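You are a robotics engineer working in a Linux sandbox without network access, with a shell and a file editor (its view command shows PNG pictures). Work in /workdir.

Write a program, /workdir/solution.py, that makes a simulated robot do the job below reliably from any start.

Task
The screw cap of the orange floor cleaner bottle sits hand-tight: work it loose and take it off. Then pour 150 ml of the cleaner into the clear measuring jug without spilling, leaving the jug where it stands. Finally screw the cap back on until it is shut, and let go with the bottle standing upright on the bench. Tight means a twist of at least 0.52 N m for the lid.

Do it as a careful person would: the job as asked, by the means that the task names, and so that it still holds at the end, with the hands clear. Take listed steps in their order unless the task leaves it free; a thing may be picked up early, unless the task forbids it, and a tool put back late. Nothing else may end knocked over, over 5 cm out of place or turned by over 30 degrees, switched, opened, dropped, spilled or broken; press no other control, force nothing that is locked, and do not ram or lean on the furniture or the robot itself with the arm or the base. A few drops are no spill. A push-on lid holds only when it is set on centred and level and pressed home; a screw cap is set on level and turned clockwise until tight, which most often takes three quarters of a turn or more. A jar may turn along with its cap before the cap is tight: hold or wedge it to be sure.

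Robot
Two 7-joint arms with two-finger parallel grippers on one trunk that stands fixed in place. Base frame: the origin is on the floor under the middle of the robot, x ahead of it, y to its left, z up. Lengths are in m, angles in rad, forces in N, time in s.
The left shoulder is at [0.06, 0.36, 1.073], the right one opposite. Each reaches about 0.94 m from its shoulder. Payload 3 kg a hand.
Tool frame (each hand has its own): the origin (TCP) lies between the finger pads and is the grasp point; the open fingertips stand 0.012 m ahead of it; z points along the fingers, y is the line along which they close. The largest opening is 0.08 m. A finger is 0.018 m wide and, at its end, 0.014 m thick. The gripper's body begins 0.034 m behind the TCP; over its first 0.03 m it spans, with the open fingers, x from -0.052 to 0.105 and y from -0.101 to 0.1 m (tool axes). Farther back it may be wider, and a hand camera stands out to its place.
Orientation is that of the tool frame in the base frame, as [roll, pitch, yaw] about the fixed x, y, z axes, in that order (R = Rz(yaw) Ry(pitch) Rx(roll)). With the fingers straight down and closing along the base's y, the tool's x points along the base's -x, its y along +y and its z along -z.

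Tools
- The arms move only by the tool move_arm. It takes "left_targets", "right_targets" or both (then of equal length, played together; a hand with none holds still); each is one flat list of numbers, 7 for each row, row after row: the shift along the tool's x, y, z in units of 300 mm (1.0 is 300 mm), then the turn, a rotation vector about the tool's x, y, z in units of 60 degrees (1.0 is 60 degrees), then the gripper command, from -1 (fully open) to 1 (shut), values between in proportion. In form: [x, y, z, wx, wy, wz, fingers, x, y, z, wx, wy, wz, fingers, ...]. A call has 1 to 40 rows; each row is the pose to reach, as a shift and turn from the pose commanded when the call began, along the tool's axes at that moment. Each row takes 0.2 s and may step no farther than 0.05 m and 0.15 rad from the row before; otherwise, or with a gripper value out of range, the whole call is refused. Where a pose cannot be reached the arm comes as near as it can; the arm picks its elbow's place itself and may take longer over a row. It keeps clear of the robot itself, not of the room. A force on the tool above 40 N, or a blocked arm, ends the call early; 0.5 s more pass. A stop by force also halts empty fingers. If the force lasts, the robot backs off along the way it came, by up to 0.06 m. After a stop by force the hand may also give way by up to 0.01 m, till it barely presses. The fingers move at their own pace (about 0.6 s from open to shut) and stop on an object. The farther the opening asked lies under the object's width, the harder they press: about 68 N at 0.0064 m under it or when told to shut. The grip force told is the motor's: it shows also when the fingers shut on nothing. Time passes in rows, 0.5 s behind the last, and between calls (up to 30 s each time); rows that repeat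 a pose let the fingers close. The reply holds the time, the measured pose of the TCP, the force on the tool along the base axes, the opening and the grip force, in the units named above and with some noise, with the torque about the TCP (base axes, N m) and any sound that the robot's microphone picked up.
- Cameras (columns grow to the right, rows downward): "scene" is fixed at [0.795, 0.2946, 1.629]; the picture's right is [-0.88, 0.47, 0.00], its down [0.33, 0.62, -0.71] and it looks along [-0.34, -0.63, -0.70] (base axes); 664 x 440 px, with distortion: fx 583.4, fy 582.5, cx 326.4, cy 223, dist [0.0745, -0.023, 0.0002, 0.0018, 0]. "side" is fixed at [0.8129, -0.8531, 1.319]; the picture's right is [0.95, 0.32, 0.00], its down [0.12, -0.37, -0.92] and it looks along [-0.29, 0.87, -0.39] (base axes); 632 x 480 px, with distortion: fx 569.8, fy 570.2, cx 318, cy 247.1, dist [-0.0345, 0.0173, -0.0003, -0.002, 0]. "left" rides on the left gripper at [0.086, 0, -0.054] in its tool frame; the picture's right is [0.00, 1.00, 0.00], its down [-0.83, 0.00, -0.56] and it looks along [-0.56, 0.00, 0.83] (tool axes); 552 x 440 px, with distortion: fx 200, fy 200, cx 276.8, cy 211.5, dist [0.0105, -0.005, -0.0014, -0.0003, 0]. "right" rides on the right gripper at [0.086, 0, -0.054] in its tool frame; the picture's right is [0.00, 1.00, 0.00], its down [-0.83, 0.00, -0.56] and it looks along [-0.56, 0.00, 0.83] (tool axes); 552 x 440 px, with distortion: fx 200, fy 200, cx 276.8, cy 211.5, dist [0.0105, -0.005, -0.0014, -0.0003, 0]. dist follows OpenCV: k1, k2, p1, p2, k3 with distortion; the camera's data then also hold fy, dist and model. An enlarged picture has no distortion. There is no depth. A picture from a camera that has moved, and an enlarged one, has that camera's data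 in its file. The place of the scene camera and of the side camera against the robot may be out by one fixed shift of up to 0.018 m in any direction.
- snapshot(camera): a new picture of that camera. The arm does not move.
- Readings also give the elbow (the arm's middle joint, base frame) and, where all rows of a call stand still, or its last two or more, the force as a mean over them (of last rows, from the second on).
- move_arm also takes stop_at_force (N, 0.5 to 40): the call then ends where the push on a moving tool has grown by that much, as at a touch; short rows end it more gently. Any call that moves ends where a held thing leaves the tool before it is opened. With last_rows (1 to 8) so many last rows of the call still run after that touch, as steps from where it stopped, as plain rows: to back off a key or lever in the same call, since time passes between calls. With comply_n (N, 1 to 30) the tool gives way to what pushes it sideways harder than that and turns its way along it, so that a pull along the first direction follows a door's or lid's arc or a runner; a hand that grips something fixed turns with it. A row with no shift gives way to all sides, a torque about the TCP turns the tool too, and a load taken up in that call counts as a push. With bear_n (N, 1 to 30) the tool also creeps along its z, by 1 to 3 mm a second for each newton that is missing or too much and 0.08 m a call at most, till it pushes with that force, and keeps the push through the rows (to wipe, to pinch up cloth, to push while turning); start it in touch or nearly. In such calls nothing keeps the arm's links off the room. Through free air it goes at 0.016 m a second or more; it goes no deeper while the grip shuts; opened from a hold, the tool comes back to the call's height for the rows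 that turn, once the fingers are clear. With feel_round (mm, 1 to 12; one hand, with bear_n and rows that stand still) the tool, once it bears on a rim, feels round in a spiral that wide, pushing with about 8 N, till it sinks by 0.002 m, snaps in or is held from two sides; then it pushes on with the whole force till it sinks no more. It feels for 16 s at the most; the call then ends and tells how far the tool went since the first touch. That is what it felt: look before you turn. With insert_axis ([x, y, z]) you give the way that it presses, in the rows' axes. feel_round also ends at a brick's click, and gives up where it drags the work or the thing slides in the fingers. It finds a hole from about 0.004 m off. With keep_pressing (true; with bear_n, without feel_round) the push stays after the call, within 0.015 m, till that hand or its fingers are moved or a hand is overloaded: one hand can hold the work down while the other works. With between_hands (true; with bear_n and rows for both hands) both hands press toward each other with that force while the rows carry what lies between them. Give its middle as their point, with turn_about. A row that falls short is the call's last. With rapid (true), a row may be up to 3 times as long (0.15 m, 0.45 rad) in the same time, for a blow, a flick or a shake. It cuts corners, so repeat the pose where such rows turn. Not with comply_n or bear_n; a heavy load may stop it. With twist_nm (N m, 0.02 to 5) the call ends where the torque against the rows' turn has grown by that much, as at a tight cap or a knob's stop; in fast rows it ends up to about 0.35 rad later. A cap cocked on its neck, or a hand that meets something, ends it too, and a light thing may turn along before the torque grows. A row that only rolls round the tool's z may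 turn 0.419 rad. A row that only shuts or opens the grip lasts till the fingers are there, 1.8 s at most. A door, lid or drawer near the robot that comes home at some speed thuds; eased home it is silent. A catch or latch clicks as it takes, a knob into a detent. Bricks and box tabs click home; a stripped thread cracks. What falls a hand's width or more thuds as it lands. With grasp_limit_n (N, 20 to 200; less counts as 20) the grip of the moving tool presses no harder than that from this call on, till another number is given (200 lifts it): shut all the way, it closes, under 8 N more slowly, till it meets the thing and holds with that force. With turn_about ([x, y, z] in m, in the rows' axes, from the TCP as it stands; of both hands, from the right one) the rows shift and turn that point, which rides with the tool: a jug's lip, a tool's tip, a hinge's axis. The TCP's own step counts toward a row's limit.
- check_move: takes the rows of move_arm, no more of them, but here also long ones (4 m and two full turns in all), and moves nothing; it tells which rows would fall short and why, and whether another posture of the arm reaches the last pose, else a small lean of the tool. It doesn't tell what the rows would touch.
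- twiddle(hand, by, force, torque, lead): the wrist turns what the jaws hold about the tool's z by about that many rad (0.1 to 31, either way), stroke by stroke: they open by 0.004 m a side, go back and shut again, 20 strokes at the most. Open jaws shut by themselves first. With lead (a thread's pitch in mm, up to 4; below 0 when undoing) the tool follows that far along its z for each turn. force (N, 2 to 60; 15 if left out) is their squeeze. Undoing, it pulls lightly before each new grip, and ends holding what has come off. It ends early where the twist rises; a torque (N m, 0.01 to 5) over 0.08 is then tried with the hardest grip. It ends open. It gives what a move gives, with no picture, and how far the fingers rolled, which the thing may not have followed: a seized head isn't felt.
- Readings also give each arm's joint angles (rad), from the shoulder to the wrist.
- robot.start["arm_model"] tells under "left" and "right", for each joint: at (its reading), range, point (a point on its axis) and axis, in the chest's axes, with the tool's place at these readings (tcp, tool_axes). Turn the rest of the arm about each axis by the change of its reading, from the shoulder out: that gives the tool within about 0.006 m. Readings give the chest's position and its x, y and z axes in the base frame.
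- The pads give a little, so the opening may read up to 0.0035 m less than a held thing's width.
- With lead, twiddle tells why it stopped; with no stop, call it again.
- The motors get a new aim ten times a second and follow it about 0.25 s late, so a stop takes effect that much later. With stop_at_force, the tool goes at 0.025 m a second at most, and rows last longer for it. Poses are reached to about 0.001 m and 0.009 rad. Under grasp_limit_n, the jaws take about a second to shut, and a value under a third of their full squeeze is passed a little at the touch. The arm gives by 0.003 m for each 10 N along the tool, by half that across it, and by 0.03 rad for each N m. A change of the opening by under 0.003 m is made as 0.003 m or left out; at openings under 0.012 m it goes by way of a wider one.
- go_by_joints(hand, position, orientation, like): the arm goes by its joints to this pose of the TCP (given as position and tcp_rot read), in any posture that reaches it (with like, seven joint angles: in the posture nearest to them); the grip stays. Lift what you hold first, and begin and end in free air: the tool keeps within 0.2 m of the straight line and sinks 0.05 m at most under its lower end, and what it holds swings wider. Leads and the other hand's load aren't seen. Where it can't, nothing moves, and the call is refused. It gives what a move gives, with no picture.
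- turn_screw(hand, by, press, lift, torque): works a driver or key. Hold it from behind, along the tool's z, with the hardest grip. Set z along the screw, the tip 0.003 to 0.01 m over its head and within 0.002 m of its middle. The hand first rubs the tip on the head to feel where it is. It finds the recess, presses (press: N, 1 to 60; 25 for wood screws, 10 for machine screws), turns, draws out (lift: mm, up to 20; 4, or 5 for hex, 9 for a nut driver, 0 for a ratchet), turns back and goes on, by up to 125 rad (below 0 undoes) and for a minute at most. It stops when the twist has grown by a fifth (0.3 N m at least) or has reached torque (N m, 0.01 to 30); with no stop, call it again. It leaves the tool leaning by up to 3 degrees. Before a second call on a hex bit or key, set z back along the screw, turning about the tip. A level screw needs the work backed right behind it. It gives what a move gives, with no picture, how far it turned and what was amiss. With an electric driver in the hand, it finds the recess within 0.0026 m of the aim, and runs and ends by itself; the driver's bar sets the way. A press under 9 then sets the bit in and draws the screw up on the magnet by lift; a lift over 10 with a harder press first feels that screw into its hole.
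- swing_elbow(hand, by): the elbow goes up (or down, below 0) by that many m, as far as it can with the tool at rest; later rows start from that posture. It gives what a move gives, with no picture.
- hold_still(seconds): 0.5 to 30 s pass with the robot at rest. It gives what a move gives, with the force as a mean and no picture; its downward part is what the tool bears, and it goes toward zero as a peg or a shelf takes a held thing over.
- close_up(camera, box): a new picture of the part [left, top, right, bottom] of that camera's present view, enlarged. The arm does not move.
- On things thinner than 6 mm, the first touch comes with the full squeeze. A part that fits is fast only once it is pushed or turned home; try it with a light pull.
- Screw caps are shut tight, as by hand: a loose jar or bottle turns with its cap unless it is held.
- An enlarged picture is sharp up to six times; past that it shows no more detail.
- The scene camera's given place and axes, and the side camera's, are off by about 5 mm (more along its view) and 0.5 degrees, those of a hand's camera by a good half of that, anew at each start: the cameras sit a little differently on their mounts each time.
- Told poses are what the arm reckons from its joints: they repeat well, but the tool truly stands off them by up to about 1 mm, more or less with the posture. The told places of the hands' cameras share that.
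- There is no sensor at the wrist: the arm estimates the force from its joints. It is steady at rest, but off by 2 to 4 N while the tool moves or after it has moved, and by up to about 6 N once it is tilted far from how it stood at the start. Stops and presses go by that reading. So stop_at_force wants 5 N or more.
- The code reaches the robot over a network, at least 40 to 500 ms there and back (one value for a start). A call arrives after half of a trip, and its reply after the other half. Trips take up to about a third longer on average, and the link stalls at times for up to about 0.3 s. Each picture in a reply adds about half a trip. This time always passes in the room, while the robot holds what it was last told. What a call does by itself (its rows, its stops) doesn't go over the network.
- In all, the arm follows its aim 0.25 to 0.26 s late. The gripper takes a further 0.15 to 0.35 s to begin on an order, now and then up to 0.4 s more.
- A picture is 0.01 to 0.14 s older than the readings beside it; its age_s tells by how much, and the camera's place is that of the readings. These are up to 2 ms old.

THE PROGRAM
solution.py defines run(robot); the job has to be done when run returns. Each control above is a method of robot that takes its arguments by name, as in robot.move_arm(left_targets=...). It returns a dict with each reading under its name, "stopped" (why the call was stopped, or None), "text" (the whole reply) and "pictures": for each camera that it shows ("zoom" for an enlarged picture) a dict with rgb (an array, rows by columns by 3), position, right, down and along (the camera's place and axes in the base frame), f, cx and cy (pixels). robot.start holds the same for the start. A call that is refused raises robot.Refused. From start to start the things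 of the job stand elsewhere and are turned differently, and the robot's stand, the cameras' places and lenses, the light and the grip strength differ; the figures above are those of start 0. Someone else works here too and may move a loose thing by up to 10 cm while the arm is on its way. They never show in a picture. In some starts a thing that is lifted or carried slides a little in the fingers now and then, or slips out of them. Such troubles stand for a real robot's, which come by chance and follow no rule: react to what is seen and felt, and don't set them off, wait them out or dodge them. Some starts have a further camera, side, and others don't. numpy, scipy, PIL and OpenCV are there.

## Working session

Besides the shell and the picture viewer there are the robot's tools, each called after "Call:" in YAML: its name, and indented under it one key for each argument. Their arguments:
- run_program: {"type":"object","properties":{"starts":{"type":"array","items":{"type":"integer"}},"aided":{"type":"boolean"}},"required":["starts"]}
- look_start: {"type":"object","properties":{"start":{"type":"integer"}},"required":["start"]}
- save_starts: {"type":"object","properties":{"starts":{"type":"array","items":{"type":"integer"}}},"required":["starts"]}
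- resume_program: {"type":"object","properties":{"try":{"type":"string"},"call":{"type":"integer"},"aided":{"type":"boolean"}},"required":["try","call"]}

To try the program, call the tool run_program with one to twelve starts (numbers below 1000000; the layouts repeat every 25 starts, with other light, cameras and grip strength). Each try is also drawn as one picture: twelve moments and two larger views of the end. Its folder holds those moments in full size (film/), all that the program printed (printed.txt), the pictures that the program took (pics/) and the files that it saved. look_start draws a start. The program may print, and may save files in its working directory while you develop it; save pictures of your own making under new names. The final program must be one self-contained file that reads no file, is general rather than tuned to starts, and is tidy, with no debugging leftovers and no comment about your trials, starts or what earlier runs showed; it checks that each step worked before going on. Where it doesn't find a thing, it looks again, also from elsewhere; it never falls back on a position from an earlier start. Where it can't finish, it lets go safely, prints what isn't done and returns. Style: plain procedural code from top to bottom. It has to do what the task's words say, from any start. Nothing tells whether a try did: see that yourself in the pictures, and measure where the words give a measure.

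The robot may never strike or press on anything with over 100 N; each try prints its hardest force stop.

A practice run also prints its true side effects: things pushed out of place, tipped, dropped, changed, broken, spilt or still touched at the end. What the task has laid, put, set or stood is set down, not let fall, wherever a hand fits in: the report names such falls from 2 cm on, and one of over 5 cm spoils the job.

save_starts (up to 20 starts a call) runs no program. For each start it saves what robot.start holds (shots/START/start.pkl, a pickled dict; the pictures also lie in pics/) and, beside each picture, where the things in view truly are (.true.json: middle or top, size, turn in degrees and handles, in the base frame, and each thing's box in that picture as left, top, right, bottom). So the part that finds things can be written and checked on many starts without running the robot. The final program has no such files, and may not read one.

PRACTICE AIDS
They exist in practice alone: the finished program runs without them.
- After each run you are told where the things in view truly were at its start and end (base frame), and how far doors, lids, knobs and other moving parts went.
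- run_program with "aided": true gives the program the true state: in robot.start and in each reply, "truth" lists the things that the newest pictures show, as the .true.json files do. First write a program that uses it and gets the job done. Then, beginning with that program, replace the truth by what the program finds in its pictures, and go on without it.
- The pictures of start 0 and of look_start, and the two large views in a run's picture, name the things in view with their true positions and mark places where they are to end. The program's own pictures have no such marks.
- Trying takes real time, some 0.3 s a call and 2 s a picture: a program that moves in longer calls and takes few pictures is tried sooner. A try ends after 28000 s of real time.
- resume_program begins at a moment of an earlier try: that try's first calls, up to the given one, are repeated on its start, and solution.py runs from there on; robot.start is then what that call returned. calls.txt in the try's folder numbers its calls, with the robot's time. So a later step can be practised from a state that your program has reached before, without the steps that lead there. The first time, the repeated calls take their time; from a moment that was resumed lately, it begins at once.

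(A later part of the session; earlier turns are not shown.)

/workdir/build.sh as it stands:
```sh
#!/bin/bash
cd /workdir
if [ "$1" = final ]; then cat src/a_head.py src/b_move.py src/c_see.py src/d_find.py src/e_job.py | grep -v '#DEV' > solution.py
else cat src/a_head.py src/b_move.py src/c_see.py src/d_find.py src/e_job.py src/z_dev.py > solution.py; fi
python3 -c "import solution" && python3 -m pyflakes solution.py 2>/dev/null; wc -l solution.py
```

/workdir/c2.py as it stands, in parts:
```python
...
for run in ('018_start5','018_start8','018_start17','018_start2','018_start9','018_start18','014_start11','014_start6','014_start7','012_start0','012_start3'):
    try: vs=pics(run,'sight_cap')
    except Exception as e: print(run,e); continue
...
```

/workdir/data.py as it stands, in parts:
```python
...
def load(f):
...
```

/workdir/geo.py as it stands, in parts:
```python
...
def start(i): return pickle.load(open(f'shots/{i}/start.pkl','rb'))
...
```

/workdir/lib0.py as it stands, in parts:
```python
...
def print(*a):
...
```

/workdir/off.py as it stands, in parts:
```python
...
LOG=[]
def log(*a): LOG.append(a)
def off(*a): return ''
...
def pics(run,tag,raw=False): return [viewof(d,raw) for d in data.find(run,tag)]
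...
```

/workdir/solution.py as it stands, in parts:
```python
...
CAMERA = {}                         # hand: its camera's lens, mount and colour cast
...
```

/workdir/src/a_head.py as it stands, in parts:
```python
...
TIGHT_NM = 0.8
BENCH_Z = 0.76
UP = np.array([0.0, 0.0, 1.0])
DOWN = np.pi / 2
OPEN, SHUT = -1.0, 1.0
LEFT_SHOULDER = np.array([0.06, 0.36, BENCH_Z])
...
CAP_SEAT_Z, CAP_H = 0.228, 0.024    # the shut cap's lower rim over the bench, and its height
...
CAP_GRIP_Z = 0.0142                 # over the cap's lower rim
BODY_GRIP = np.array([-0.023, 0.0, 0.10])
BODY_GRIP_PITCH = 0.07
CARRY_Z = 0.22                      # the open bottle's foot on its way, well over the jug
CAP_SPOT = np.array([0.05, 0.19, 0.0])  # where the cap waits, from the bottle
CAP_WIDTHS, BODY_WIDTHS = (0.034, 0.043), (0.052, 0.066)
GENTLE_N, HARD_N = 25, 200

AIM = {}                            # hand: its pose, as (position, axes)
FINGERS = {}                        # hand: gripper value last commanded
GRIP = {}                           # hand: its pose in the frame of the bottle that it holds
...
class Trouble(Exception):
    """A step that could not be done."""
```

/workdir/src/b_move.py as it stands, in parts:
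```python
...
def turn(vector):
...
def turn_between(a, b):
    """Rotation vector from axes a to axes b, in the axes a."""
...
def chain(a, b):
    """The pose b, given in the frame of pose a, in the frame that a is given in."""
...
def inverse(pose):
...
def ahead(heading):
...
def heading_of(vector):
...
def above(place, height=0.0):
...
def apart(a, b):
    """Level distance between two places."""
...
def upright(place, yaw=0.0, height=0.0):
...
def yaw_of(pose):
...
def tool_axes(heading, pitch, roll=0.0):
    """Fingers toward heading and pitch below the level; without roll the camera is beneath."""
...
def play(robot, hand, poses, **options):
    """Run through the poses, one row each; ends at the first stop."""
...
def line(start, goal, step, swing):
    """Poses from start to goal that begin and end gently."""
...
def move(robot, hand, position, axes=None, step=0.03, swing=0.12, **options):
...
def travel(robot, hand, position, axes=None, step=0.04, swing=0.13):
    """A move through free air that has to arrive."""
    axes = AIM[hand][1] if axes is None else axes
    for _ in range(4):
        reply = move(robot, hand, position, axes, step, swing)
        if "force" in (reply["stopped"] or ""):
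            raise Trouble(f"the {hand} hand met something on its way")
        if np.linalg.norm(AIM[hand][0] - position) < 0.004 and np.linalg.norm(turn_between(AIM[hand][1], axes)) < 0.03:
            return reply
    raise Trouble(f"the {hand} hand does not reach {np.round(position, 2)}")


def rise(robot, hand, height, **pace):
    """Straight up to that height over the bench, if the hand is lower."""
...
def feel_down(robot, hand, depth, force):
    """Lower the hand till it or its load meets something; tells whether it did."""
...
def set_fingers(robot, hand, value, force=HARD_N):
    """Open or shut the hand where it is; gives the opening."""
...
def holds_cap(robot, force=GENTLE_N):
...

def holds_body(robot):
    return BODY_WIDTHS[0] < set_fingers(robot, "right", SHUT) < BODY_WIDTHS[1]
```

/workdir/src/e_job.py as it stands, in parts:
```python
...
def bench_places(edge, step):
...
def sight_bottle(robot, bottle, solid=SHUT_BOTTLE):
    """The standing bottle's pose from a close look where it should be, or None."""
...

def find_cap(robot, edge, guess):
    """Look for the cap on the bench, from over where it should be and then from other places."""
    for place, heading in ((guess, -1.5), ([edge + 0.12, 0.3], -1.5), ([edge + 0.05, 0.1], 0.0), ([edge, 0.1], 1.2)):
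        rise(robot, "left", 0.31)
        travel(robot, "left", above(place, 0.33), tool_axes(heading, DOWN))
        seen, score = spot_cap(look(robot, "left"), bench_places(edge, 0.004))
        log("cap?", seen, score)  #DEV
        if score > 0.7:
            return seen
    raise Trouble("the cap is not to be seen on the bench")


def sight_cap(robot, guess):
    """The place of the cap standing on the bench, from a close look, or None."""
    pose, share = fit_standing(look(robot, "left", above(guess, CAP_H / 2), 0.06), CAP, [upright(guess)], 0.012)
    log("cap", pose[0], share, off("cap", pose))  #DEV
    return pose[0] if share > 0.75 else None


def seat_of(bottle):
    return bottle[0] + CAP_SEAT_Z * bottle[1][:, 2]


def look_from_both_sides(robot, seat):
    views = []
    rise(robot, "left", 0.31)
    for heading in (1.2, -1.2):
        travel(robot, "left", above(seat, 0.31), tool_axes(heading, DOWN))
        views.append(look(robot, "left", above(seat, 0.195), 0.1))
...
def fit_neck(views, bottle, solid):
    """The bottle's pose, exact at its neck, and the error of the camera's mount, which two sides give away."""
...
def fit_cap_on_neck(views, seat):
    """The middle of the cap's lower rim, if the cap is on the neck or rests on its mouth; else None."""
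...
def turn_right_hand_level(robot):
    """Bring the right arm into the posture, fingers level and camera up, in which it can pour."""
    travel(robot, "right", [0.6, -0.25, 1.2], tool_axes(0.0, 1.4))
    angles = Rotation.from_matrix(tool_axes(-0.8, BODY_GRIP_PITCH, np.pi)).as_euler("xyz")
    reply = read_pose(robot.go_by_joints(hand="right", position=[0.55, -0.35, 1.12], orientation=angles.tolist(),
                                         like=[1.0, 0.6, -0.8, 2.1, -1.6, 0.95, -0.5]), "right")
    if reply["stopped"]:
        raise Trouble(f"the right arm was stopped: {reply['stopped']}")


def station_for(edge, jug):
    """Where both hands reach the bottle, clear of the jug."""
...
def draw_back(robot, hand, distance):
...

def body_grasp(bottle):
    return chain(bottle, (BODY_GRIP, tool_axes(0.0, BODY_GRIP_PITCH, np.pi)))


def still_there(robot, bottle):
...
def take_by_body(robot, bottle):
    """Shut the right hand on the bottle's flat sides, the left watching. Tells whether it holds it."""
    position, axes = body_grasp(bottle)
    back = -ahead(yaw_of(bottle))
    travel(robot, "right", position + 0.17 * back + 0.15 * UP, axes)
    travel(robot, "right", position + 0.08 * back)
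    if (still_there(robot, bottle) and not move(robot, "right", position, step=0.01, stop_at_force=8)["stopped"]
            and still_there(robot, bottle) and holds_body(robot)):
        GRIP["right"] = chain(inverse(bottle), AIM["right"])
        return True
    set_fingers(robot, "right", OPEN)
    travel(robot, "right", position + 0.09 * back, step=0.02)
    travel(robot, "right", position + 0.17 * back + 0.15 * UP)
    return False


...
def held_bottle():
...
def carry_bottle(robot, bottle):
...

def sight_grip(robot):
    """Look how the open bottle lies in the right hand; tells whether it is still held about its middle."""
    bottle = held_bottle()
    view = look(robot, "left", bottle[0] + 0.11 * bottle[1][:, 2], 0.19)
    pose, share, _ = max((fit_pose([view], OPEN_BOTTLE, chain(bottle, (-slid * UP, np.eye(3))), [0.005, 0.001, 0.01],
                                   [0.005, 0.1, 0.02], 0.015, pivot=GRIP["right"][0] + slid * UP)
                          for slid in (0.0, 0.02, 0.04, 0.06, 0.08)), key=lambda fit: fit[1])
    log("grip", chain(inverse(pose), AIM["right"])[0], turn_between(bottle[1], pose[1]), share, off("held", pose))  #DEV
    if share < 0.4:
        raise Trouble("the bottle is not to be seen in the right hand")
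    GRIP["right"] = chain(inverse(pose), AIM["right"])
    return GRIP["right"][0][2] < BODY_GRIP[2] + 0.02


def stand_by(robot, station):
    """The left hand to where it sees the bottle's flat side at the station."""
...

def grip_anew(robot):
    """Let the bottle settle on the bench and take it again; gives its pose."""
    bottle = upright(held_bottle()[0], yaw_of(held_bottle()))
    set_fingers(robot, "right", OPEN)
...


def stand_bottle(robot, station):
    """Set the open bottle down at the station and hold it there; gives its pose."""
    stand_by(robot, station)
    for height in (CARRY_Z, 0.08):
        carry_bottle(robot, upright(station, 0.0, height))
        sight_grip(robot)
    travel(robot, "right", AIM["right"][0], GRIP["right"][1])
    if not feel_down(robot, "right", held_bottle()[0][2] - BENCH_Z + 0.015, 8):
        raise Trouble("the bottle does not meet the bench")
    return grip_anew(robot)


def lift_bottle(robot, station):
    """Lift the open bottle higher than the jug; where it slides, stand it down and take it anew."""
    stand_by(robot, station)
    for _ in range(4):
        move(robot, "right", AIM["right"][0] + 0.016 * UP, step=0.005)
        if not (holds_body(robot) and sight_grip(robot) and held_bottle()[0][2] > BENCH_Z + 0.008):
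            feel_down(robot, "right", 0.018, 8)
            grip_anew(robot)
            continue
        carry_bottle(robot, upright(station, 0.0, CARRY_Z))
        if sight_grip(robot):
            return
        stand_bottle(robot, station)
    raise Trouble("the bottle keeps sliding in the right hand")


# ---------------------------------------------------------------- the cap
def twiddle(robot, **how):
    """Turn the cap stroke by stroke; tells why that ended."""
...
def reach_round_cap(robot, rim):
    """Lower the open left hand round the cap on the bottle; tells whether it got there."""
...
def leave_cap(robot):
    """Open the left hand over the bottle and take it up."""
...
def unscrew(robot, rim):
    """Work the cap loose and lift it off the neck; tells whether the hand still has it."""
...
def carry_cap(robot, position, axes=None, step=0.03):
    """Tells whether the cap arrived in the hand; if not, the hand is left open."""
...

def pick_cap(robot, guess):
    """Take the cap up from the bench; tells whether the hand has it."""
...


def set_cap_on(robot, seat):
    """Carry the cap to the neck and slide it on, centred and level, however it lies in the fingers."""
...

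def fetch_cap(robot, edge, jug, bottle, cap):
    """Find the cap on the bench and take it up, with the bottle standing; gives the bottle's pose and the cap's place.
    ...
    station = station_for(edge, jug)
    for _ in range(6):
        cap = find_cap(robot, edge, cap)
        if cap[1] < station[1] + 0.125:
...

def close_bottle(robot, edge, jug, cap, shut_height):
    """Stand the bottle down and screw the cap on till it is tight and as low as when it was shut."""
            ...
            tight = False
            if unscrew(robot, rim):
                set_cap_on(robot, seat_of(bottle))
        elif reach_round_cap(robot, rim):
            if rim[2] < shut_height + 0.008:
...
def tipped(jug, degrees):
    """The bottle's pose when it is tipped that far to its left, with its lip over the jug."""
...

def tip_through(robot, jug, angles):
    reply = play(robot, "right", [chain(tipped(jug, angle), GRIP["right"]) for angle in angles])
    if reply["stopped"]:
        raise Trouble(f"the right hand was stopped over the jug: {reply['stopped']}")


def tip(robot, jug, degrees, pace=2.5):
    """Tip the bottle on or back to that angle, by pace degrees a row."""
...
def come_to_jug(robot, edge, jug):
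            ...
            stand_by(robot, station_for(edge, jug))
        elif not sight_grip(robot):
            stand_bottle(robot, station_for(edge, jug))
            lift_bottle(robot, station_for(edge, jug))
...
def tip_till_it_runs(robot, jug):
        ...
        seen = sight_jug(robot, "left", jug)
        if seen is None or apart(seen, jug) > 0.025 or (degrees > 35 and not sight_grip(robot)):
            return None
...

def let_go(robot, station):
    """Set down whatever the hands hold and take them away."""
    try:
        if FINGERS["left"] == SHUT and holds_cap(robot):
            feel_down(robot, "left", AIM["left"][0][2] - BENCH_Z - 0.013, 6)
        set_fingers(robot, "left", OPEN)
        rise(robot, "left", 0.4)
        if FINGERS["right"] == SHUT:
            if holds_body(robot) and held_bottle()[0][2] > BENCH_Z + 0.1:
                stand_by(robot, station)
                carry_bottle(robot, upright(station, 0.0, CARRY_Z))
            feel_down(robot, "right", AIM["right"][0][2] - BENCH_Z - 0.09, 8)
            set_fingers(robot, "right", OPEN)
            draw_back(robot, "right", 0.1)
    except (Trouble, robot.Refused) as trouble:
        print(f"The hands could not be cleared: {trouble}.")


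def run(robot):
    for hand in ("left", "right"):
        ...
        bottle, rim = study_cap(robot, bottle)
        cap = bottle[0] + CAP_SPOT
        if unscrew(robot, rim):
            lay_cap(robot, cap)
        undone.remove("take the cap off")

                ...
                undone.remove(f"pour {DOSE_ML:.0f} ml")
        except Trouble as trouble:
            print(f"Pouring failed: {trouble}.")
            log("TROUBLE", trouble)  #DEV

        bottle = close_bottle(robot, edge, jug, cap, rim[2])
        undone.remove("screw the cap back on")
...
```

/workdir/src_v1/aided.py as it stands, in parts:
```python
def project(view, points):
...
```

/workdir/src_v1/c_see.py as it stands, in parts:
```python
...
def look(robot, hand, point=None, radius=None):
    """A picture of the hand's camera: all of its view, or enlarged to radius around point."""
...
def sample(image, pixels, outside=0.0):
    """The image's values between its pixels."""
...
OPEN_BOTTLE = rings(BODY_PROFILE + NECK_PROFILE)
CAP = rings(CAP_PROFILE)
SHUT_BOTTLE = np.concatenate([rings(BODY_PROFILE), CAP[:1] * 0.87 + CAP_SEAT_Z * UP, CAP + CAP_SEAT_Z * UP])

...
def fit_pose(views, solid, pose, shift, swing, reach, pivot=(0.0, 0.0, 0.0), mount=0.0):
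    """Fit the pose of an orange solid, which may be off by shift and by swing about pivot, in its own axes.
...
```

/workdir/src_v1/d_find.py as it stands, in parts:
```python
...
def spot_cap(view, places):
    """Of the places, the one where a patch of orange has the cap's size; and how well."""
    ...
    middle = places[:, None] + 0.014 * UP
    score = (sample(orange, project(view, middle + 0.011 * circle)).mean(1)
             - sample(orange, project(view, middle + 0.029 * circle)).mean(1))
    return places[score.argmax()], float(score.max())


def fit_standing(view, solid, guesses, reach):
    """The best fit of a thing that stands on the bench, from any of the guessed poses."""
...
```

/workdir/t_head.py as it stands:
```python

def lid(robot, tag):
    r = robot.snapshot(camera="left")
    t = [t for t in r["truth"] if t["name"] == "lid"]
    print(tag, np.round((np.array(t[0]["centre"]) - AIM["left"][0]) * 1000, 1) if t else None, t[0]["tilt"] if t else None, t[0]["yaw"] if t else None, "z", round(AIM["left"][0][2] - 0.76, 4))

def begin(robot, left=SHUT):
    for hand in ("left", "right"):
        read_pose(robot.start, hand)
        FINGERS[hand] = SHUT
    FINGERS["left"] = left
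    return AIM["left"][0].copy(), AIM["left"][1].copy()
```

View /workdir/v/a.png

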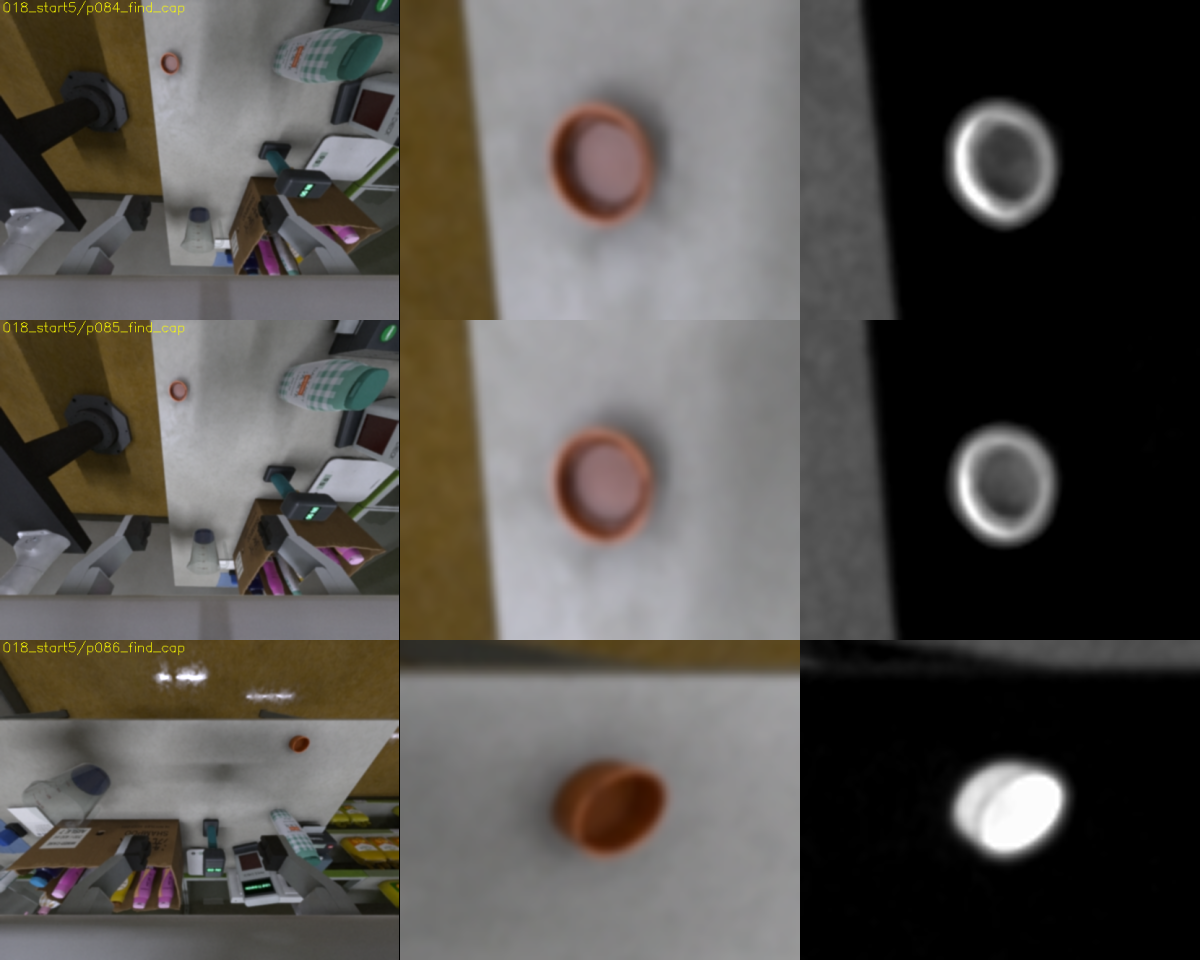

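```bash
cd /workdir && rm -rf src_v2 && cp -r src src_v2 && python3 - <<'E'
import re
def sub(f, old, new, n=1):
    s=open(f).read()
    assert s.count(old)>=1, (f, old)
    assert n!=1 or s.count(old)==1, (f, old, s.count(old))
    open(f,'w').write(s.replace(old,new))
def func(f, name, new):
    s=open(f).read()
    m=re.search(r'^def %s\(.*?(?=^def |^# -----|\Z)'%name, s, re.S|re.M)
    assert m, name
    tail = '\n\n\n' if m.end()<len(s) else '\n'
    open(f,'w').write(s[:m.start()]+(new.strip('\n')+tail if new.strip() else '')+s[m.end():])
open('ed.py','w').write('''import re
def sub(f, old, new, n=1):
    f='/workdir/src/'+f+'.py'; s=open(f).read()
    assert s.count(old)>=1, (f, old)
    assert n!=1 or s.count(old)==1, (f, old, s.count(old))
    open(f,'w').write(s.replace(old,new))
def func(f, name, new):
    f='/workdir/src/'+f+'.py'; s=open(f).read()
    m=re.search(r'^def %s\\(.*?(?=^def |^# -----|^[A-Z_]+ = |\\Z)'%name, s, re.S|re.M)
    assert m, name
    tail = '\\n\\n\\n' if m.end()<len(s) else '\\n'
    open(f,'w').write(s[:m.start()]+(new.strip('\\n')+tail if new.strip() else '')+s[m.end():])
''')
E
cat > e7.py <<'E'
from ed import *
sub('a_head','''BODY_GRIP = np.array([-0.023, 0.0, 0.10])
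BODY_GRIP_PITCH = 0.07
''','''BODY_GRIP = np.array([-0.0165, 0.0, 0.10])  # as deep as the palm allows
''')
sub('a_head','''CAP_SPOT = np.array([0.05, 0.19, 0.0])  # where the cap waits, from the bottle
CAP_WIDTHS, BODY_WIDTHS = (0.034, 0.043), (0.052, 0.066)
GENTLE_N, HARD_N = 25, 200
''','''CAP_SPOT = np.array([0.05, 0.195, 0.0])  # where the cap waits, from the bottle
OVER_CAP = (-1.5, DOWN)             # the left hand's heading and pitch there
CAP_WIDTHS, BODY_WIDTHS = (0.02, 0.048), (0.052, 0.066)
GENTLE_N, HARD_N = 30, 200
''')
sub('b_move','''            raise Trouble(f"the {hand} hand met something on its way")
''','''            raise Trouble(f"the {hand} hand met something on its way")
        if "left the tool" in (reply["stopped"] or ""):
            raise Trouble(f"the {hand} hand lost what it held")
''')
func('b_move','holds_body','''
def holds_body(robot, force=GENTLE_N):
    return BODY_WIDTHS[0] < set_fingers(robot, "right", SHUT, force) < BODY_WIDTHS[1]
''')
open('src/b_move.py','a').write('\n\n')
sub('c_see','''SHUT_BOTTLE = ''','''LYING_CAP = (CAP - CAP_H / 2 * UP) @ turn([0.0, DOWN, 0.0]).T + 0.0192 * UP
SHUT_BOTTLE = ''')
sub('d_find','''    score = (sample(orange, project(view, middle + 0.011 * circle)).mean(1)
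             - sample(orange, project(view, middle + 0.029 * circle)).mean(1))
    return places[score.argmax()], float(score.max())
''','''    inner, rim, around = (sample(orange, project(view, middle + radius * circle)) for radius in (0.011, 0.0165, 0.029))
    score = (np.maximum(inner, rim) - around).mean(1)
    return places[score.argmax()], float(score.max())


def is_hollow(view, place):
    """Whether the cap standing at place shows its dark inner wall instead of its top."""
    top = above(place, CAP_H)
    bearings = heading_of(top - view["position"]) + np.linspace(-0.9, 0.9, 9)
    far_side = np.array([ahead(bearing) for bearing in bearings])
    inside = top + np.linspace(0.003, 0.012, 6)[:, None, None] * far_side
    rim = top + 0.018 * np.r_[far_side, -far_side]
    inside, rim = (np.median(sample(view["colour"][..., 0], project(view, points))) for points in (inside, rim))
    log("hollow", inside / rim)  #DEV
    return inside < 0.78 * rim
''')
J='e_job'
func(J,'find_cap','''
def find_cap(robot, edge, guess):
    """Look for the cap on the bench, from over where it should be and then from other places."""
    for y, heading in ((guess[1], -1.5), (0.45, -1.5), (0.15, 0.0), (0.15, 1.2), (0.3, -2.6)):
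        rise(robot, "left", 0.31)
        move(robot, "left", above([edge + 0.085, y], 0.33), tool_axes(heading, DOWN))
        seen, score = spot_cap(look(robot, "left"), bench_places(edge, 0.004))
        log("cap?", seen, score)  #DEV
        if score > 0.65:
            return seen
    raise Trouble("the cap is not to be seen on the bench")
''')
func(J,'sight_cap','''
def sight_cap(robot, guess):
    """From a close look: the cap's place on the bench and the way that its top faces; or None.

    The two ends of a cap on its side are not told apart.
    """
    view = look(robot, "left", above(guess, CAP_H / 2), 0.06)
    standing, share = fit_standing(view, CAP, [upright(guess)], 0.012)
    lying, other = fit_standing(view, LYING_CAP, [upright(guess, k * np.pi / 4) for k in range(4)], 0.012)
    log("cap", standing[0], share, off("cap", standing), "lying", lying[0], yaw_of(lying), other, _T["lid"]["tilt"])  #DEV
    if max(share, other) < 0.7:
        return None
    if other > share + 0.05:
        return lying[0], lying[1][:, 0]
    return standing[0], -UP if is_hollow(view, standing[0]) else UP
''')
sub(J,'tool_axes(-0.8, BODY_GRIP_PITCH, np.pi)','tool_axes(-0.8, 0.0, np.pi)')
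func(J,'body_grasp','''
def body_grasp(bottle, short=0.0):
    return chain(bottle, (BODY_GRIP - [short, 0.0, 0.0], tool_axes(0.0, 0.0, np.pi)))
''')
sub(J,'''    position, axes = body_grasp(bottle)
''','''    position, axes = body_grasp(bottle, short=0.006)
''')
sub(J,'still_there(robot, bottle) and holds_body(robot))','still_there(robot, bottle) and holds_body(robot, HARD_N))')
func(J,'sight_grip','''
def sight_grip(robot):
    """Look how the open bottle lies in the right hand; gives how far it has slid toward the fingertips or down."""
    bottle = held_bottle()
    view = look(robot, "left", bottle[0] + 0.11 * bottle[1][:, 2], 0.19)
    fits = [fit_pose([view], OPEN_BOTTLE, chain(bottle, (-sunk * UP, np.eye(3))), [0.005, 0.001, 0.01],
                     [0.005, 0.1, 0.02], 0.015, pivot=GRIP["right"][0] + sunk * UP) for sunk in np.arange(5) * 0.02]
    pose, share, _ = max(fits, key=lambda fit: fit[1] + 0.15 * (fit is fits[0]))
    log("grip", chain(inverse(pose), AIM["right"])[0], turn_between(bottle[1], pose[1]), share, off("held", pose))  #DEV
    if share < 0.4:
        raise Trouble("the bottle is not to be seen in the right hand")
    GRIP["right"] = chain(inverse(pose), AIM["right"])
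    return float(np.linalg.norm((GRIP["right"][0] - BODY_GRIP) * [1, 0, 1 / 3]))
''')
func(J,'grip_anew','''
def grip_anew(robot, force):
    """Let the bottle settle on the bench and take it again, deep in the hand; gives its pose."""
    bottle = upright(held_bottle()[0], yaw_of(held_bottle()))
    set_fingers(robot, "right", OPEN)
    travel(robot, "right", *body_grasp(bottle, short=0.006), step=0.01, swing=0.05)
    bottle = sight_bottle(robot, bottle, OPEN_BOTTLE)
    if bottle is None:
        raise Trouble("the bottle does not stand between the right hand's fingers")
    travel(robot, "right", *body_grasp(bottle), step=0.005, swing=0.05)
    if not holds_body(robot, force):
        raise Trouble("the right hand finds no bottle")
    GRIP["right"] = chain(inverse(bottle), AIM["right"])
    return bottle
''')
func(J,'stand_bottle','''
def stand_bottle(robot, station):
    """Set the open bottle down at the station."""
    stand_by(robot, station)
    for height in (CARRY_Z, 0.08):
        carry_bottle(robot, upright(station, 0.0, height))
        sight_grip(robot)
    travel(robot, "right", AIM["right"][0], GRIP["right"][1])
    if not feel_down(robot, "right", held_bottle()[0][2] - BENCH_Z + 0.015, 8):
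        raise Trouble("the bottle does not meet the bench")
''')
func(J,'lift_bottle','''
def lift_bottle(robot, station):
    """Take the standing bottle anew and lift it higher than the jug; where it slides, stand it down and begin again."""
    stand_by(robot, station)
    for allowed in np.linspace(0.0045, 0.012, 6):
        grip_anew(robot, GENTLE_N)
        move(robot, "right", AIM["right"][0] + 0.016 * UP, step=0.005)
        if not (holds_body(robot) and sight_grip(robot) < allowed and held_bottle()[0][2] > BENCH_Z + 0.008):
            feel_down(robot, "right", 0.018, 8)
            continue
        carry_bottle(robot, upright(station, 0.0, CARRY_Z))
        if sight_grip(robot) < allowed:
            return
        stand_bottle(robot, station)
    raise Trouble("the bottle keeps sliding in the right hand")
''')
func(J,'lay_cap','''
def wipe_finger(robot, heading):
    """Rub off on the bench a cap that clings to an open finger."""
    move(robot, "left", above(AIM["left"][0], 0.03), tool_axes(heading, DOWN - 0.3))
    feel_down(robot, "left", 0.018, 5)
    move(robot, "left", AIM["left"][0] - 0.02 * ahead(heading), step=0.005)


def lay_cap(robot, spot, heading, pitch):
    """Set the cap down on the bench, as low as the hand's body allows, and feel whether it has left the fingers."""
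    axes = tool_axes(heading, pitch)
    lowest = max(0.012, 0.007 - 0.052 * np.cos(pitch) - 0.034 * np.sin(pitch))
    if (carry_cap(robot, above(spot, AIM["left"][0][2] - BENCH_Z), axes)
            and carry_cap(robot, above(spot, lowest + 0.028))):
        for attempt in range(4):
            feel_down(robot, "left", AIM["left"][0][2] - BENCH_Z - lowest, 5)
            set_fingers(robot, "left", OPEN)
            if attempt:
                log("ODD wipe")  #DEV
                wipe_finger(robot, heading)
            move(robot, "left", AIM["left"][0] + 0.04 * UP, axes, step=0.01)
            if not holds_cap(robot):
                break
        set_fingers(robot, "left", OPEN)
    rise(robot, "left", 0.12)
    move(robot, "left", AIM["left"][0], tool_axes(heading, DOWN))
''')
func(J,'pick_cap','''
def cap_handling(edge, place, top):
    """The left hand's heading and pitch for taking the cap as it lies, and for laying it down again.

    The hand leans out for a cap that is far off. It tips one that is not upright over by a quarter turn.
    """
    standing = top[2] > 0.5
    if min(0.76 - apart(place, LEFT_SHOULDER), edge + 0.19 - place[0]) < (0.0 if standing else 0.04):
        return (heading_of(place - LEFT_SHOULDER) - np.pi, DOWN + 0.75), (-np.pi, DOWN + 0.75)
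    if standing:
        return OVER_CAP, OVER_CAP
    return ((heading_of(top) + 0.9) % np.pi - 0.9 - np.pi, DOWN - 0.33), (-np.pi, DOWN + 1.05)


def hover_over_cap(robot, edge, place, heading, pitch):
    """Bring the open left hand down toward the cap; gives what a close look shows from there."""
    rise(robot, "left", 0.31)
    for way in (OVER_CAP[0], heading):
        move(robot, "left", above([edge + 0.085, place[1]], 0.31), tool_axes(way, DOWN))
    axes = tool_axes(heading, pitch)
    travel(robot, "left", above(place, CAP_GRIP_Z) - 0.075 * axes[:, 2], axes)
    return sight_cap(robot, place)


def pick_cap(robot, edge, place, heading, pitch):
    """Take the cap up from the bench; tells whether the hand has it."""
    height = CAP_GRIP_Z if pitch == DOWN else 0.018
    seen = hover_over_cap(robot, edge, place, heading, pitch)
    if seen is not None:
        travel(robot, "left", above(seen[0], height) - 0.04 * AIM["left"][1][:, 2])
        seen = sight_cap(robot, seen[0])
    if seen is None:
        return False
    move(robot, "left", above(seen[0], height), step=0.006, stop_at_force=8)
    holds_cap(robot)
    return carry_cap(robot, above(seen[0], 0.1), step=0.015)


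def ready_cap(robot, edge, station):
    """See to it that the cap stands upright, within reach and clear of the station; gives its place."""
    place = station + CAP_SPOT
    for _ in range(12):
        place = find_cap(robot, edge, place)
        seen = hover_over_cap(robot, edge, place, *cap_handling(edge, place, UP)[0])
        if seen is None:
            continue
        place = seen[0]
        take, lay = cap_handling(edge, *seen)
        if take == OVER_CAP and place[1] > station[1] + 0.16:
            return place
        log("ODD tidy", seen[0], seen[1])  #DEV
        if pick_cap(robot, edge, place, *take):
            place = station + CAP_SPOT * [lay == OVER_CAP, 1, 1]
            lay_cap(robot, place, *lay)
    raise Trouble("the cap cannot be stood upright on the bench")
''')
func(J,'fetch_cap','''
def fetch_cap(robot, edge, jug):
    """With the bottle in the air by the jug: make the cap ready, stand the bottle down and take the cap up.

    Gives the bottle's pose.
    """
    station = station_for(edge, jug)
    place = ready_cap(robot, edge, station)
    stand_bottle(robot, station)
    bottle = grip_anew(robot, HARD_N)
    bottle, _ = fit_neck(look_from_both_sides(robot, seat_of(bottle)), bottle, OPEN_BOTTLE)
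    if pick_cap(robot, edge, place, *OVER_CAP):
        set_cap_on(robot, seat_of(bottle))
    return bottle
''')
func(J,'close_bottle','''
def close_bottle(robot, edge, jug, shut_height):
    """Screw the cap on till it is tight and as low as when it was shut; gives the bottle's pose."""
    bottle = fetch_cap(robot, edge, jug)
    tight = False
    for _ in range(14):
        leave_cap(robot)
        rim = fit_cap_on_neck(look_from_both_sides(robot, seat_of(bottle)), seat_of(bottle))
        if rim is None:
            tight = False
            lift_bottle(robot, station_for(edge, jug))
            carry_bottle(robot, tipped(jug, 0))
            bottle = fetch_cap(robot, edge, jug)
        elif tight and rim[2] < shut_height + 0.0015:
            return upright(rim)
        elif tight:
            tight = False
            if unscrew(robot, rim):
                set_cap_on(robot, seat_of(bottle))
        elif reach_round_cap(robot, rim):
            if rim[2] < shut_height + 0.008:
                tight = "rose" in twiddle(robot, by=16, lead=3, torque=TIGHT_NM)
            elif holds_cap(robot):
                set_cap_on(robot, seat_of(bottle))
    raise Trouble("the cap does not go back on tight")
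''')
func(J,'tip_through','''
def tip_through(robot, jug, angles):
    poses = [chain(tipped(jug, angle), GRIP["right"]) for angle in angles]
    reply = play(robot, "right", line(AIM["right"], poses[0], 0.02, 0.08) + poses[1:])
    if reply["stopped"]:
        raise Trouble(f"the right hand was stopped over the jug: {reply['stopped']}")
''')
sub(J,'''    for _ in range(6):
        carry_bottle(robot, tipped(jug, 0))''','''    for _ in range(8):
        carry_bottle(robot, tipped(jug, 0))''')
sub(J,'''        elif not sight_grip(robot):
''','''        elif sight_grip(robot) > 0.009:
''')
sub(J,'(degrees > 35 and not sight_grip(robot))','(degrees > 35 and sight_grip(robot) > 0.015)')
func(J,'let_go','''
def let_go(robot, station):
    """Set down whatever the hands hold and take them away."""
    try:
        if FINGERS["left"] == SHUT and holds_cap(robot):
            feel_down(robot, "left", AIM["left"][0][2] - BENCH_Z - 0.013, 6)
        set_fingers(robot, "left", OPEN)
        rise(robot, "left", 0.4)
        if FINGERS["right"] == SHUT:
            if holds_body(robot) and held_bottle()[0][2] > BENCH_Z + 0.004:
                if held_bottle()[0][2] > BENCH_Z + 0.1:
                    stand_by(robot, station)
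                    carry_bottle(robot, upright(station, 0.0, CARRY_Z))
                feel_down(robot, "right", AIM["right"][0][2] - BENCH_Z - 0.09, 8)
            set_fingers(robot, "right", OPEN)
            draw_back(robot, "right", 0.1)
    except (Trouble, robot.Refused) as trouble:
        print(f"The hands could not be cleared: {trouble}.")
''')
sub(J,'''        cap = bottle[0] + CAP_SPOT
        if unscrew(robot, rim):
            lay_cap(robot, cap)
''','''        if unscrew(robot, rim):
            lay_cap(robot, bottle[0] + CAP_SPOT, *OVER_CAP)
''')
sub(J,'''        except Trouble as trouble:
            print(f"Pouring''','''        except (Trouble, robot.Refused) as trouble:
            print(f"Pouring''')
sub(J,'close_bottle(robot, edge, jug, cap, rim[2])','close_bottle(robot, edge, jug, rim[2])')
E
python3 e7.py && ./build.sh && cat > c4.py <<'E'
from off import *
_T={}
for run in ('018_start5','018_start8','018_start17','018_start2','018_start9','018_start18','014_start11','014_start6','014_start7','012_start0','012_start3'):
    for v in pics(run,'sight_cap')[:2]:
        t=v['d']['truth']['lid']; c=above(t['centre']); LOG.clear()
        s,share=fit_standing(v,CAP,[upright(c+[.003,.003,0])],0.012)
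        l,other=fit_standing(v,LYING_CAP,[upright(c,k*np.pi/4) for k in range(4)],0.012)
        is_hollow(v,s[0])
        print(run,t['tilt'],'%.2f %.2f %.2f'%(share,other,LOG[-1][1]),end=' | ')
    print([round(spot_cap(v,bench_places(.55,.004))[1],2) for v in pics(run,'find_cap')])
E
python3 c4.py
```

```text
1203 solution.py
018_start5 180 0.97 0.66 0.47 | 018_start5 180 0.97 0.56 0.52 | [0.51, 0.51, 1.0]
018_start8 180 0.97 0.67 0.52 | 018_start8 180 0.95 0.54 0.60 | [0.56, 0.67, 1.0]
018_start17 180 0.98 0.66 0.55 | 018_start17 180 0.98 0.56 0.65 | [0.91, 0.8]
018_start2 0 1.00 0.62 0.96 | 018_start2 0 1.00 0.68 0.90 | [0.77]
018_start9 0 1.00 0.60 1.08 | 018_start9 0 1.00 0.66 1.32 | [0.96]
018_start18 0 1.00 0.63 0.95 | 018_start18 0 1.00 0.72 0.89 | [0.95]
014_start11 0 1.00 0.62 1.02 | 014_start11 0 1.00 0.72 1.07 | [0.91]
014_start6 0 1.00 0.65 1.05 | 014_start6 0 1.00 0.69 1.26 | [0.62, 0.84]
014_start7 0 1.00 0.58 1.00 | 014_start7 0 1.00 0.68 1.11 | [0.94]
012_start0 0 1.00 0.64 1.11 | 012_start0 0 1.00 0.70 1.49 | [0.98]
012_start3 0 1.00 0.64 1.13 | 012_start3 0 1.00 0.71 1.39 | [0.93]
```

```bash
cd /workdir && cat > c5.py <<'E'
from off import *
import re
for run in sorted(glob.glob('runs/01[248]_*')):
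    run=run[5:]
    e=re.search(r'edge ([\d.]+)',open(f'runs/{run}/log.txt').read())
    for v in pics(run,'find_cap'):
        P=bench_places(float(e.group(1)),.004); p,s=spot_cap(v,P); t=v['d']['truth']['lid']['centre']
        q,s2=spot_cap(v,P[np.linalg.norm(P-above(t),axis=1)>.05])
        el=np.degrees(np.arctan2(v['position'][2]-.77,apart(v['position'],t)))
        print(run,'%.2f el%.0f off %.0f second %.2f'%(s,el,apart(p,t)*1000,s2),q[:2])
E
python3 c5.py
```

```text
012_start0 0.98 el77 off 3 second 0.24 [0.946 0.332]
012_start3 0.93 el77 off 3 second 0.22 [0.946 0.452]
012_start4 0.95 el76 off 6 second 0.22 [0.95  0.376]
012_start4 1.00 el58 off 4 second 0.58 [0.726 0.024]
012_start4 1.00 el75 off 4 second 0.07 [0.954 0.024]
012_start4 0.65 el73 off 6 second 0.55 [0.622 0.024]
012_start4 0.79 el74 off 6 second 0.58 [ 0.626 -0.268]
014_start11 0.91 el77 off 1 second 0.75 [ 0.688 -0.552]
014_start5 0.22 el54 off 87 second 0.22 [1.    0.388]
014_start5 0.24 el52 off 92 second 0.24 [0.984 0.384]
014_start5 0.07 el38 off 40 second 0.01 [0.94  0.612]
014_start5 0.06 el36 off 44 second 0.00 [ 0.66 -0.62]
014_start6 0.61 el77 off 1 second 0.03 [0.926 0.384]
014_start6 0.83 el80 off 1 second 0.04 [0.95  0.388]
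014_start7 0.93 el77 off 5 second 0.07 [0.926 0.356]
014_start9 0.98 el78 off 2 second 0.21 [0.944 0.328]
018_start17 0.90 el68 off 6 second 0.13 [0.95  0.412]
018_start17 0.80 el77 off 5 second 0.13 [0.95  0.412]
018_start18 0.95 el77 off 2 second 0.13 [1.   0.42]
018_start2 0.77 el77 off 6 second 0.20 [0.978 0.388]
018_start5 0.51 el80 off 7 second 0.21 [0.98  0.388]
018_start5 0.51 el82 off 2 second 0.24 [0.984 0.384]
018_start5 1.00 el54 off 2 second 0.02 [0.916 0.6  ]
018_start8 0.59 el82 off 1 second 0.25 [0.894 0.452]
018_start8 0.74 el85 off 1 second 0.28 [0.898 0.448]
018_start8 1.00 el51 off 1 second 0.07 [0.906 0.512]
018_start9 0.96 el78 off 6 second 0.19 [0.944 0.324]
```

```bash
cd /workdir && cat > e8.py <<'E'
from ed import *
J='e_job'
func(J,'find_cap','''
def find_cap(robot, edge, station):
    """Look for the cap on the bench, from over where it should be and then from other places."""
    places = bench_places(edge, 0.004)
    for y, heading in ((0.25, -1.5), (0.4, -1.5), (0.0, 0.0), (0.0, 1.2), (0.15, -2.6)):
        rise(robot, "left", 0.31)
        move(robot, "left", above(station + [0.0, y, 0.0], 0.33), tool_axes(heading, DOWN))
        seen, score = spot_cap(look(robot, "left"), places[places[:, 1] > station[1] - 0.22])
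        log("cap?", seen, score)  #DEV
        if score > 0.45:
            return seen
    raise Trouble("the cap is not to be seen on the bench")
''')
sub(J,'''    place = station + CAP_SPOT
    for _ in range(12):
        place = find_cap(robot, edge, place)
''','''    for _ in range(12):
        place = find_cap(robot, edge, station)
''')
sub(J,'''            place = station + CAP_SPOT * [lay == OVER_CAP, 1, 1]
            lay_cap(robot, place, *lay)
''','''            lay_cap(robot, station + CAP_SPOT * [lay == OVER_CAP, 1, 1], *lay)
''')
E
python3 e8.py; cat > mk.py <<'E'
# usage: mk.py run picN bodyfile : dev build + state of that run embedded + test run
import sys,glob,data,subprocess,numpy as np,re
run,n,body=sys.argv[1],int(sys.argv[2]),sys.argv[3]
subprocess.run(['./build.sh'])
d=data.load(glob.glob(f'runs/{run}/p{n:03d}_*.pkl')[0])
cam={k:(np.asarray(v).tolist()) for k,v in d['camera'].items()}
s=open('t_head.py').read()+f'''
def setup(robot, left=OPEN):
    begin(robot, left)
    CAMERA["left"] = {{k: np.array(v) for k, v in {cam!r}.items()}}
    CAMERA["left"]["white"] = CAMERA["left"]["white"].astype(np.float32)
    GRIP["right"] = (np.array([-0.023, 0, 0.1]), tool_axes(0, 0.07, np.pi))

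'''+open(body).read()
open('solution.py','a').write(s)
E
cat > b1.py <<'E'
def run(robot):
    setup(robot)
    edge, jug = 0.65, above([0.82, -0.227])
    print(ready_cap(robot, edge, station_for(edge, jug)))
E
python3 mk.py 018_start5 84 b1.py; grep -n close_up runs/018_start5/calls.txt | sed -n 82,87p; sed -n 170,180p runs/018_start5/log.txt | cut -c1-150
```

```text
1202 solution.py
206:206 255.4 s close_up
208:208 263.5 s close_up
211:211 268.5 s close_up
213:213 269.7 s close_up
215:215 274.3 s close_up
219:219 285.4 s close_up
# 81 back 142.3968 92.8172
R t=251 p=[0.6922, -0.3331, 0.9495] F=[-1.5, 0.9, -2.5] Tz=-0.09 w=0.0572 q=[0.4, 0.5, -0.1, 2.2, -2.1, 1.3, -2.0] 
# 82 level 0.02 [-0.0, 0.0007, -0.0007] 0.0204 0.9039 148.1355
# 82 back 148.1355 93.0949
R t=263 p=[0.7363, -0.2824, 1.0793] F=[0.4, 0.5, -3.9] Tz=-0.29 w=0.0565 q=[0.3, 0.3, 0.0, 2.0, -1.9, 1.2, -0.8] 
# 83 POURED 148.1355
L t=265 p=[0.7897, 0.0213, 1.0688] F=[0.4, 1.5, 1.2] Tz=-0.07 w=0.0799 q=[-0.2, 0.8, 0.7, 1.3, 0.7, 0.8, -1.6] 
L t=268 p=[0.788, 0.2877, 1.0898] F=[1.5, 1.0, 1.0] Tz=-0.03 w=0.0799 q=[-0.1, 0.6, 0.2, 1.1, -0.1, 1.4, -1.3] 
# 84 cap? [0.708, 0.352, 0.76] 0.4003
L t=270 p=[0.7702, 0.2996, 1.0892] F=[3.3, 2.2, 1.8] Tz=-0.12 w=0.0799 q=[-0.1, 0.5, 0.2, 1.3, -0.1, 1.3, -1.4] 
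# 85 cap? [0.708, 0.352, 0.76] 0.3636
```

Call:
resume_program:
  try: "018_start5"
  call: 208
  aided: true

```text
start 5: the program ran to its end; ended at 731 s after 225 calls; force stops 0; side effects: floor cleaner is still touched; picture: runs/028_start5/film.png
truly, at the start (base frame, m): floor cleaner bottle middle [0.724, -0.037, 0.884], turned 110.0 degrees; measuring jug middle [0.835, -0.227, 0.832], turned -5.0 degrees; lid middle [0.724, -0.037, 0.999], turned 110.0 degrees
truly, at the end (base frame, m): floor cleaner bottle middle [0.763, -0.306, 1.103], turned 137.0 degrees; measuring jug middle [0.835, -0.227, 0.832], turned -5.0 degrees; lid middle [0.738, 0.295, 0.772], turned -79.0 degrees; returned shampoo bottle middle [0.965, 0.385, 0.85], turned -90.0 degrees; returned shampoo flip lid middle [0.965, 0.385, 0.945], turned to -0.0 degrees (shut 0.0, open 150.0); hand scanner middle [1.04, 0.14, 0.844], turned 90.0 degrees; scanner trigger middle [1.042, 0.14, 0.866], slid to -0.0 (shut 0.0, open 0.005); shampoo bottle middle [1.06, -0.372, 0.855], turned 5.0 degrees; ticket printer middle [1.099, 0.505, 0.802], turned -90.0 degrees; pink shampoo flip lid middle [1.155, -0.371, 0.945], turned to -0.0 degrees (shut 0.0, open 150.0)
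truly, parts that move: scanner trigger slides from 0 (shut) to 5 (open) mm: -0 at the start, -0 to -0 on the way, -0 at the end; returned shampoo flip lid turns from 0 (shut) to 150 (open) degrees: -0 at the start, -0 to -0 on the way, -0 at the end; printer lid turns from 0 (shut) to 105 (open) degrees: -0 at the start, -0 to -0 on the way, -0 at the end; blue shampoo flip lid turns from 0 (shut) to 150 (open) degrees: -0 at the start, -0 to -0 on the way, -0 at the end; pink shampoo flip lid turns from 0 (shut) to 150 (open) degrees: -0 at the start, -0 to -0 on the way, -0 at the end; print key slides from 0 (shut) to 2 (open) mm: -0 at the start, -0 to -0 on the way, -0 at the end; check scale tare button slides from 0 (shut) to 2 (open) mm: -0 at the start, -0 to -0 on the way, -0 at the end
[0.73740305 0.29514    0.76      ]
```

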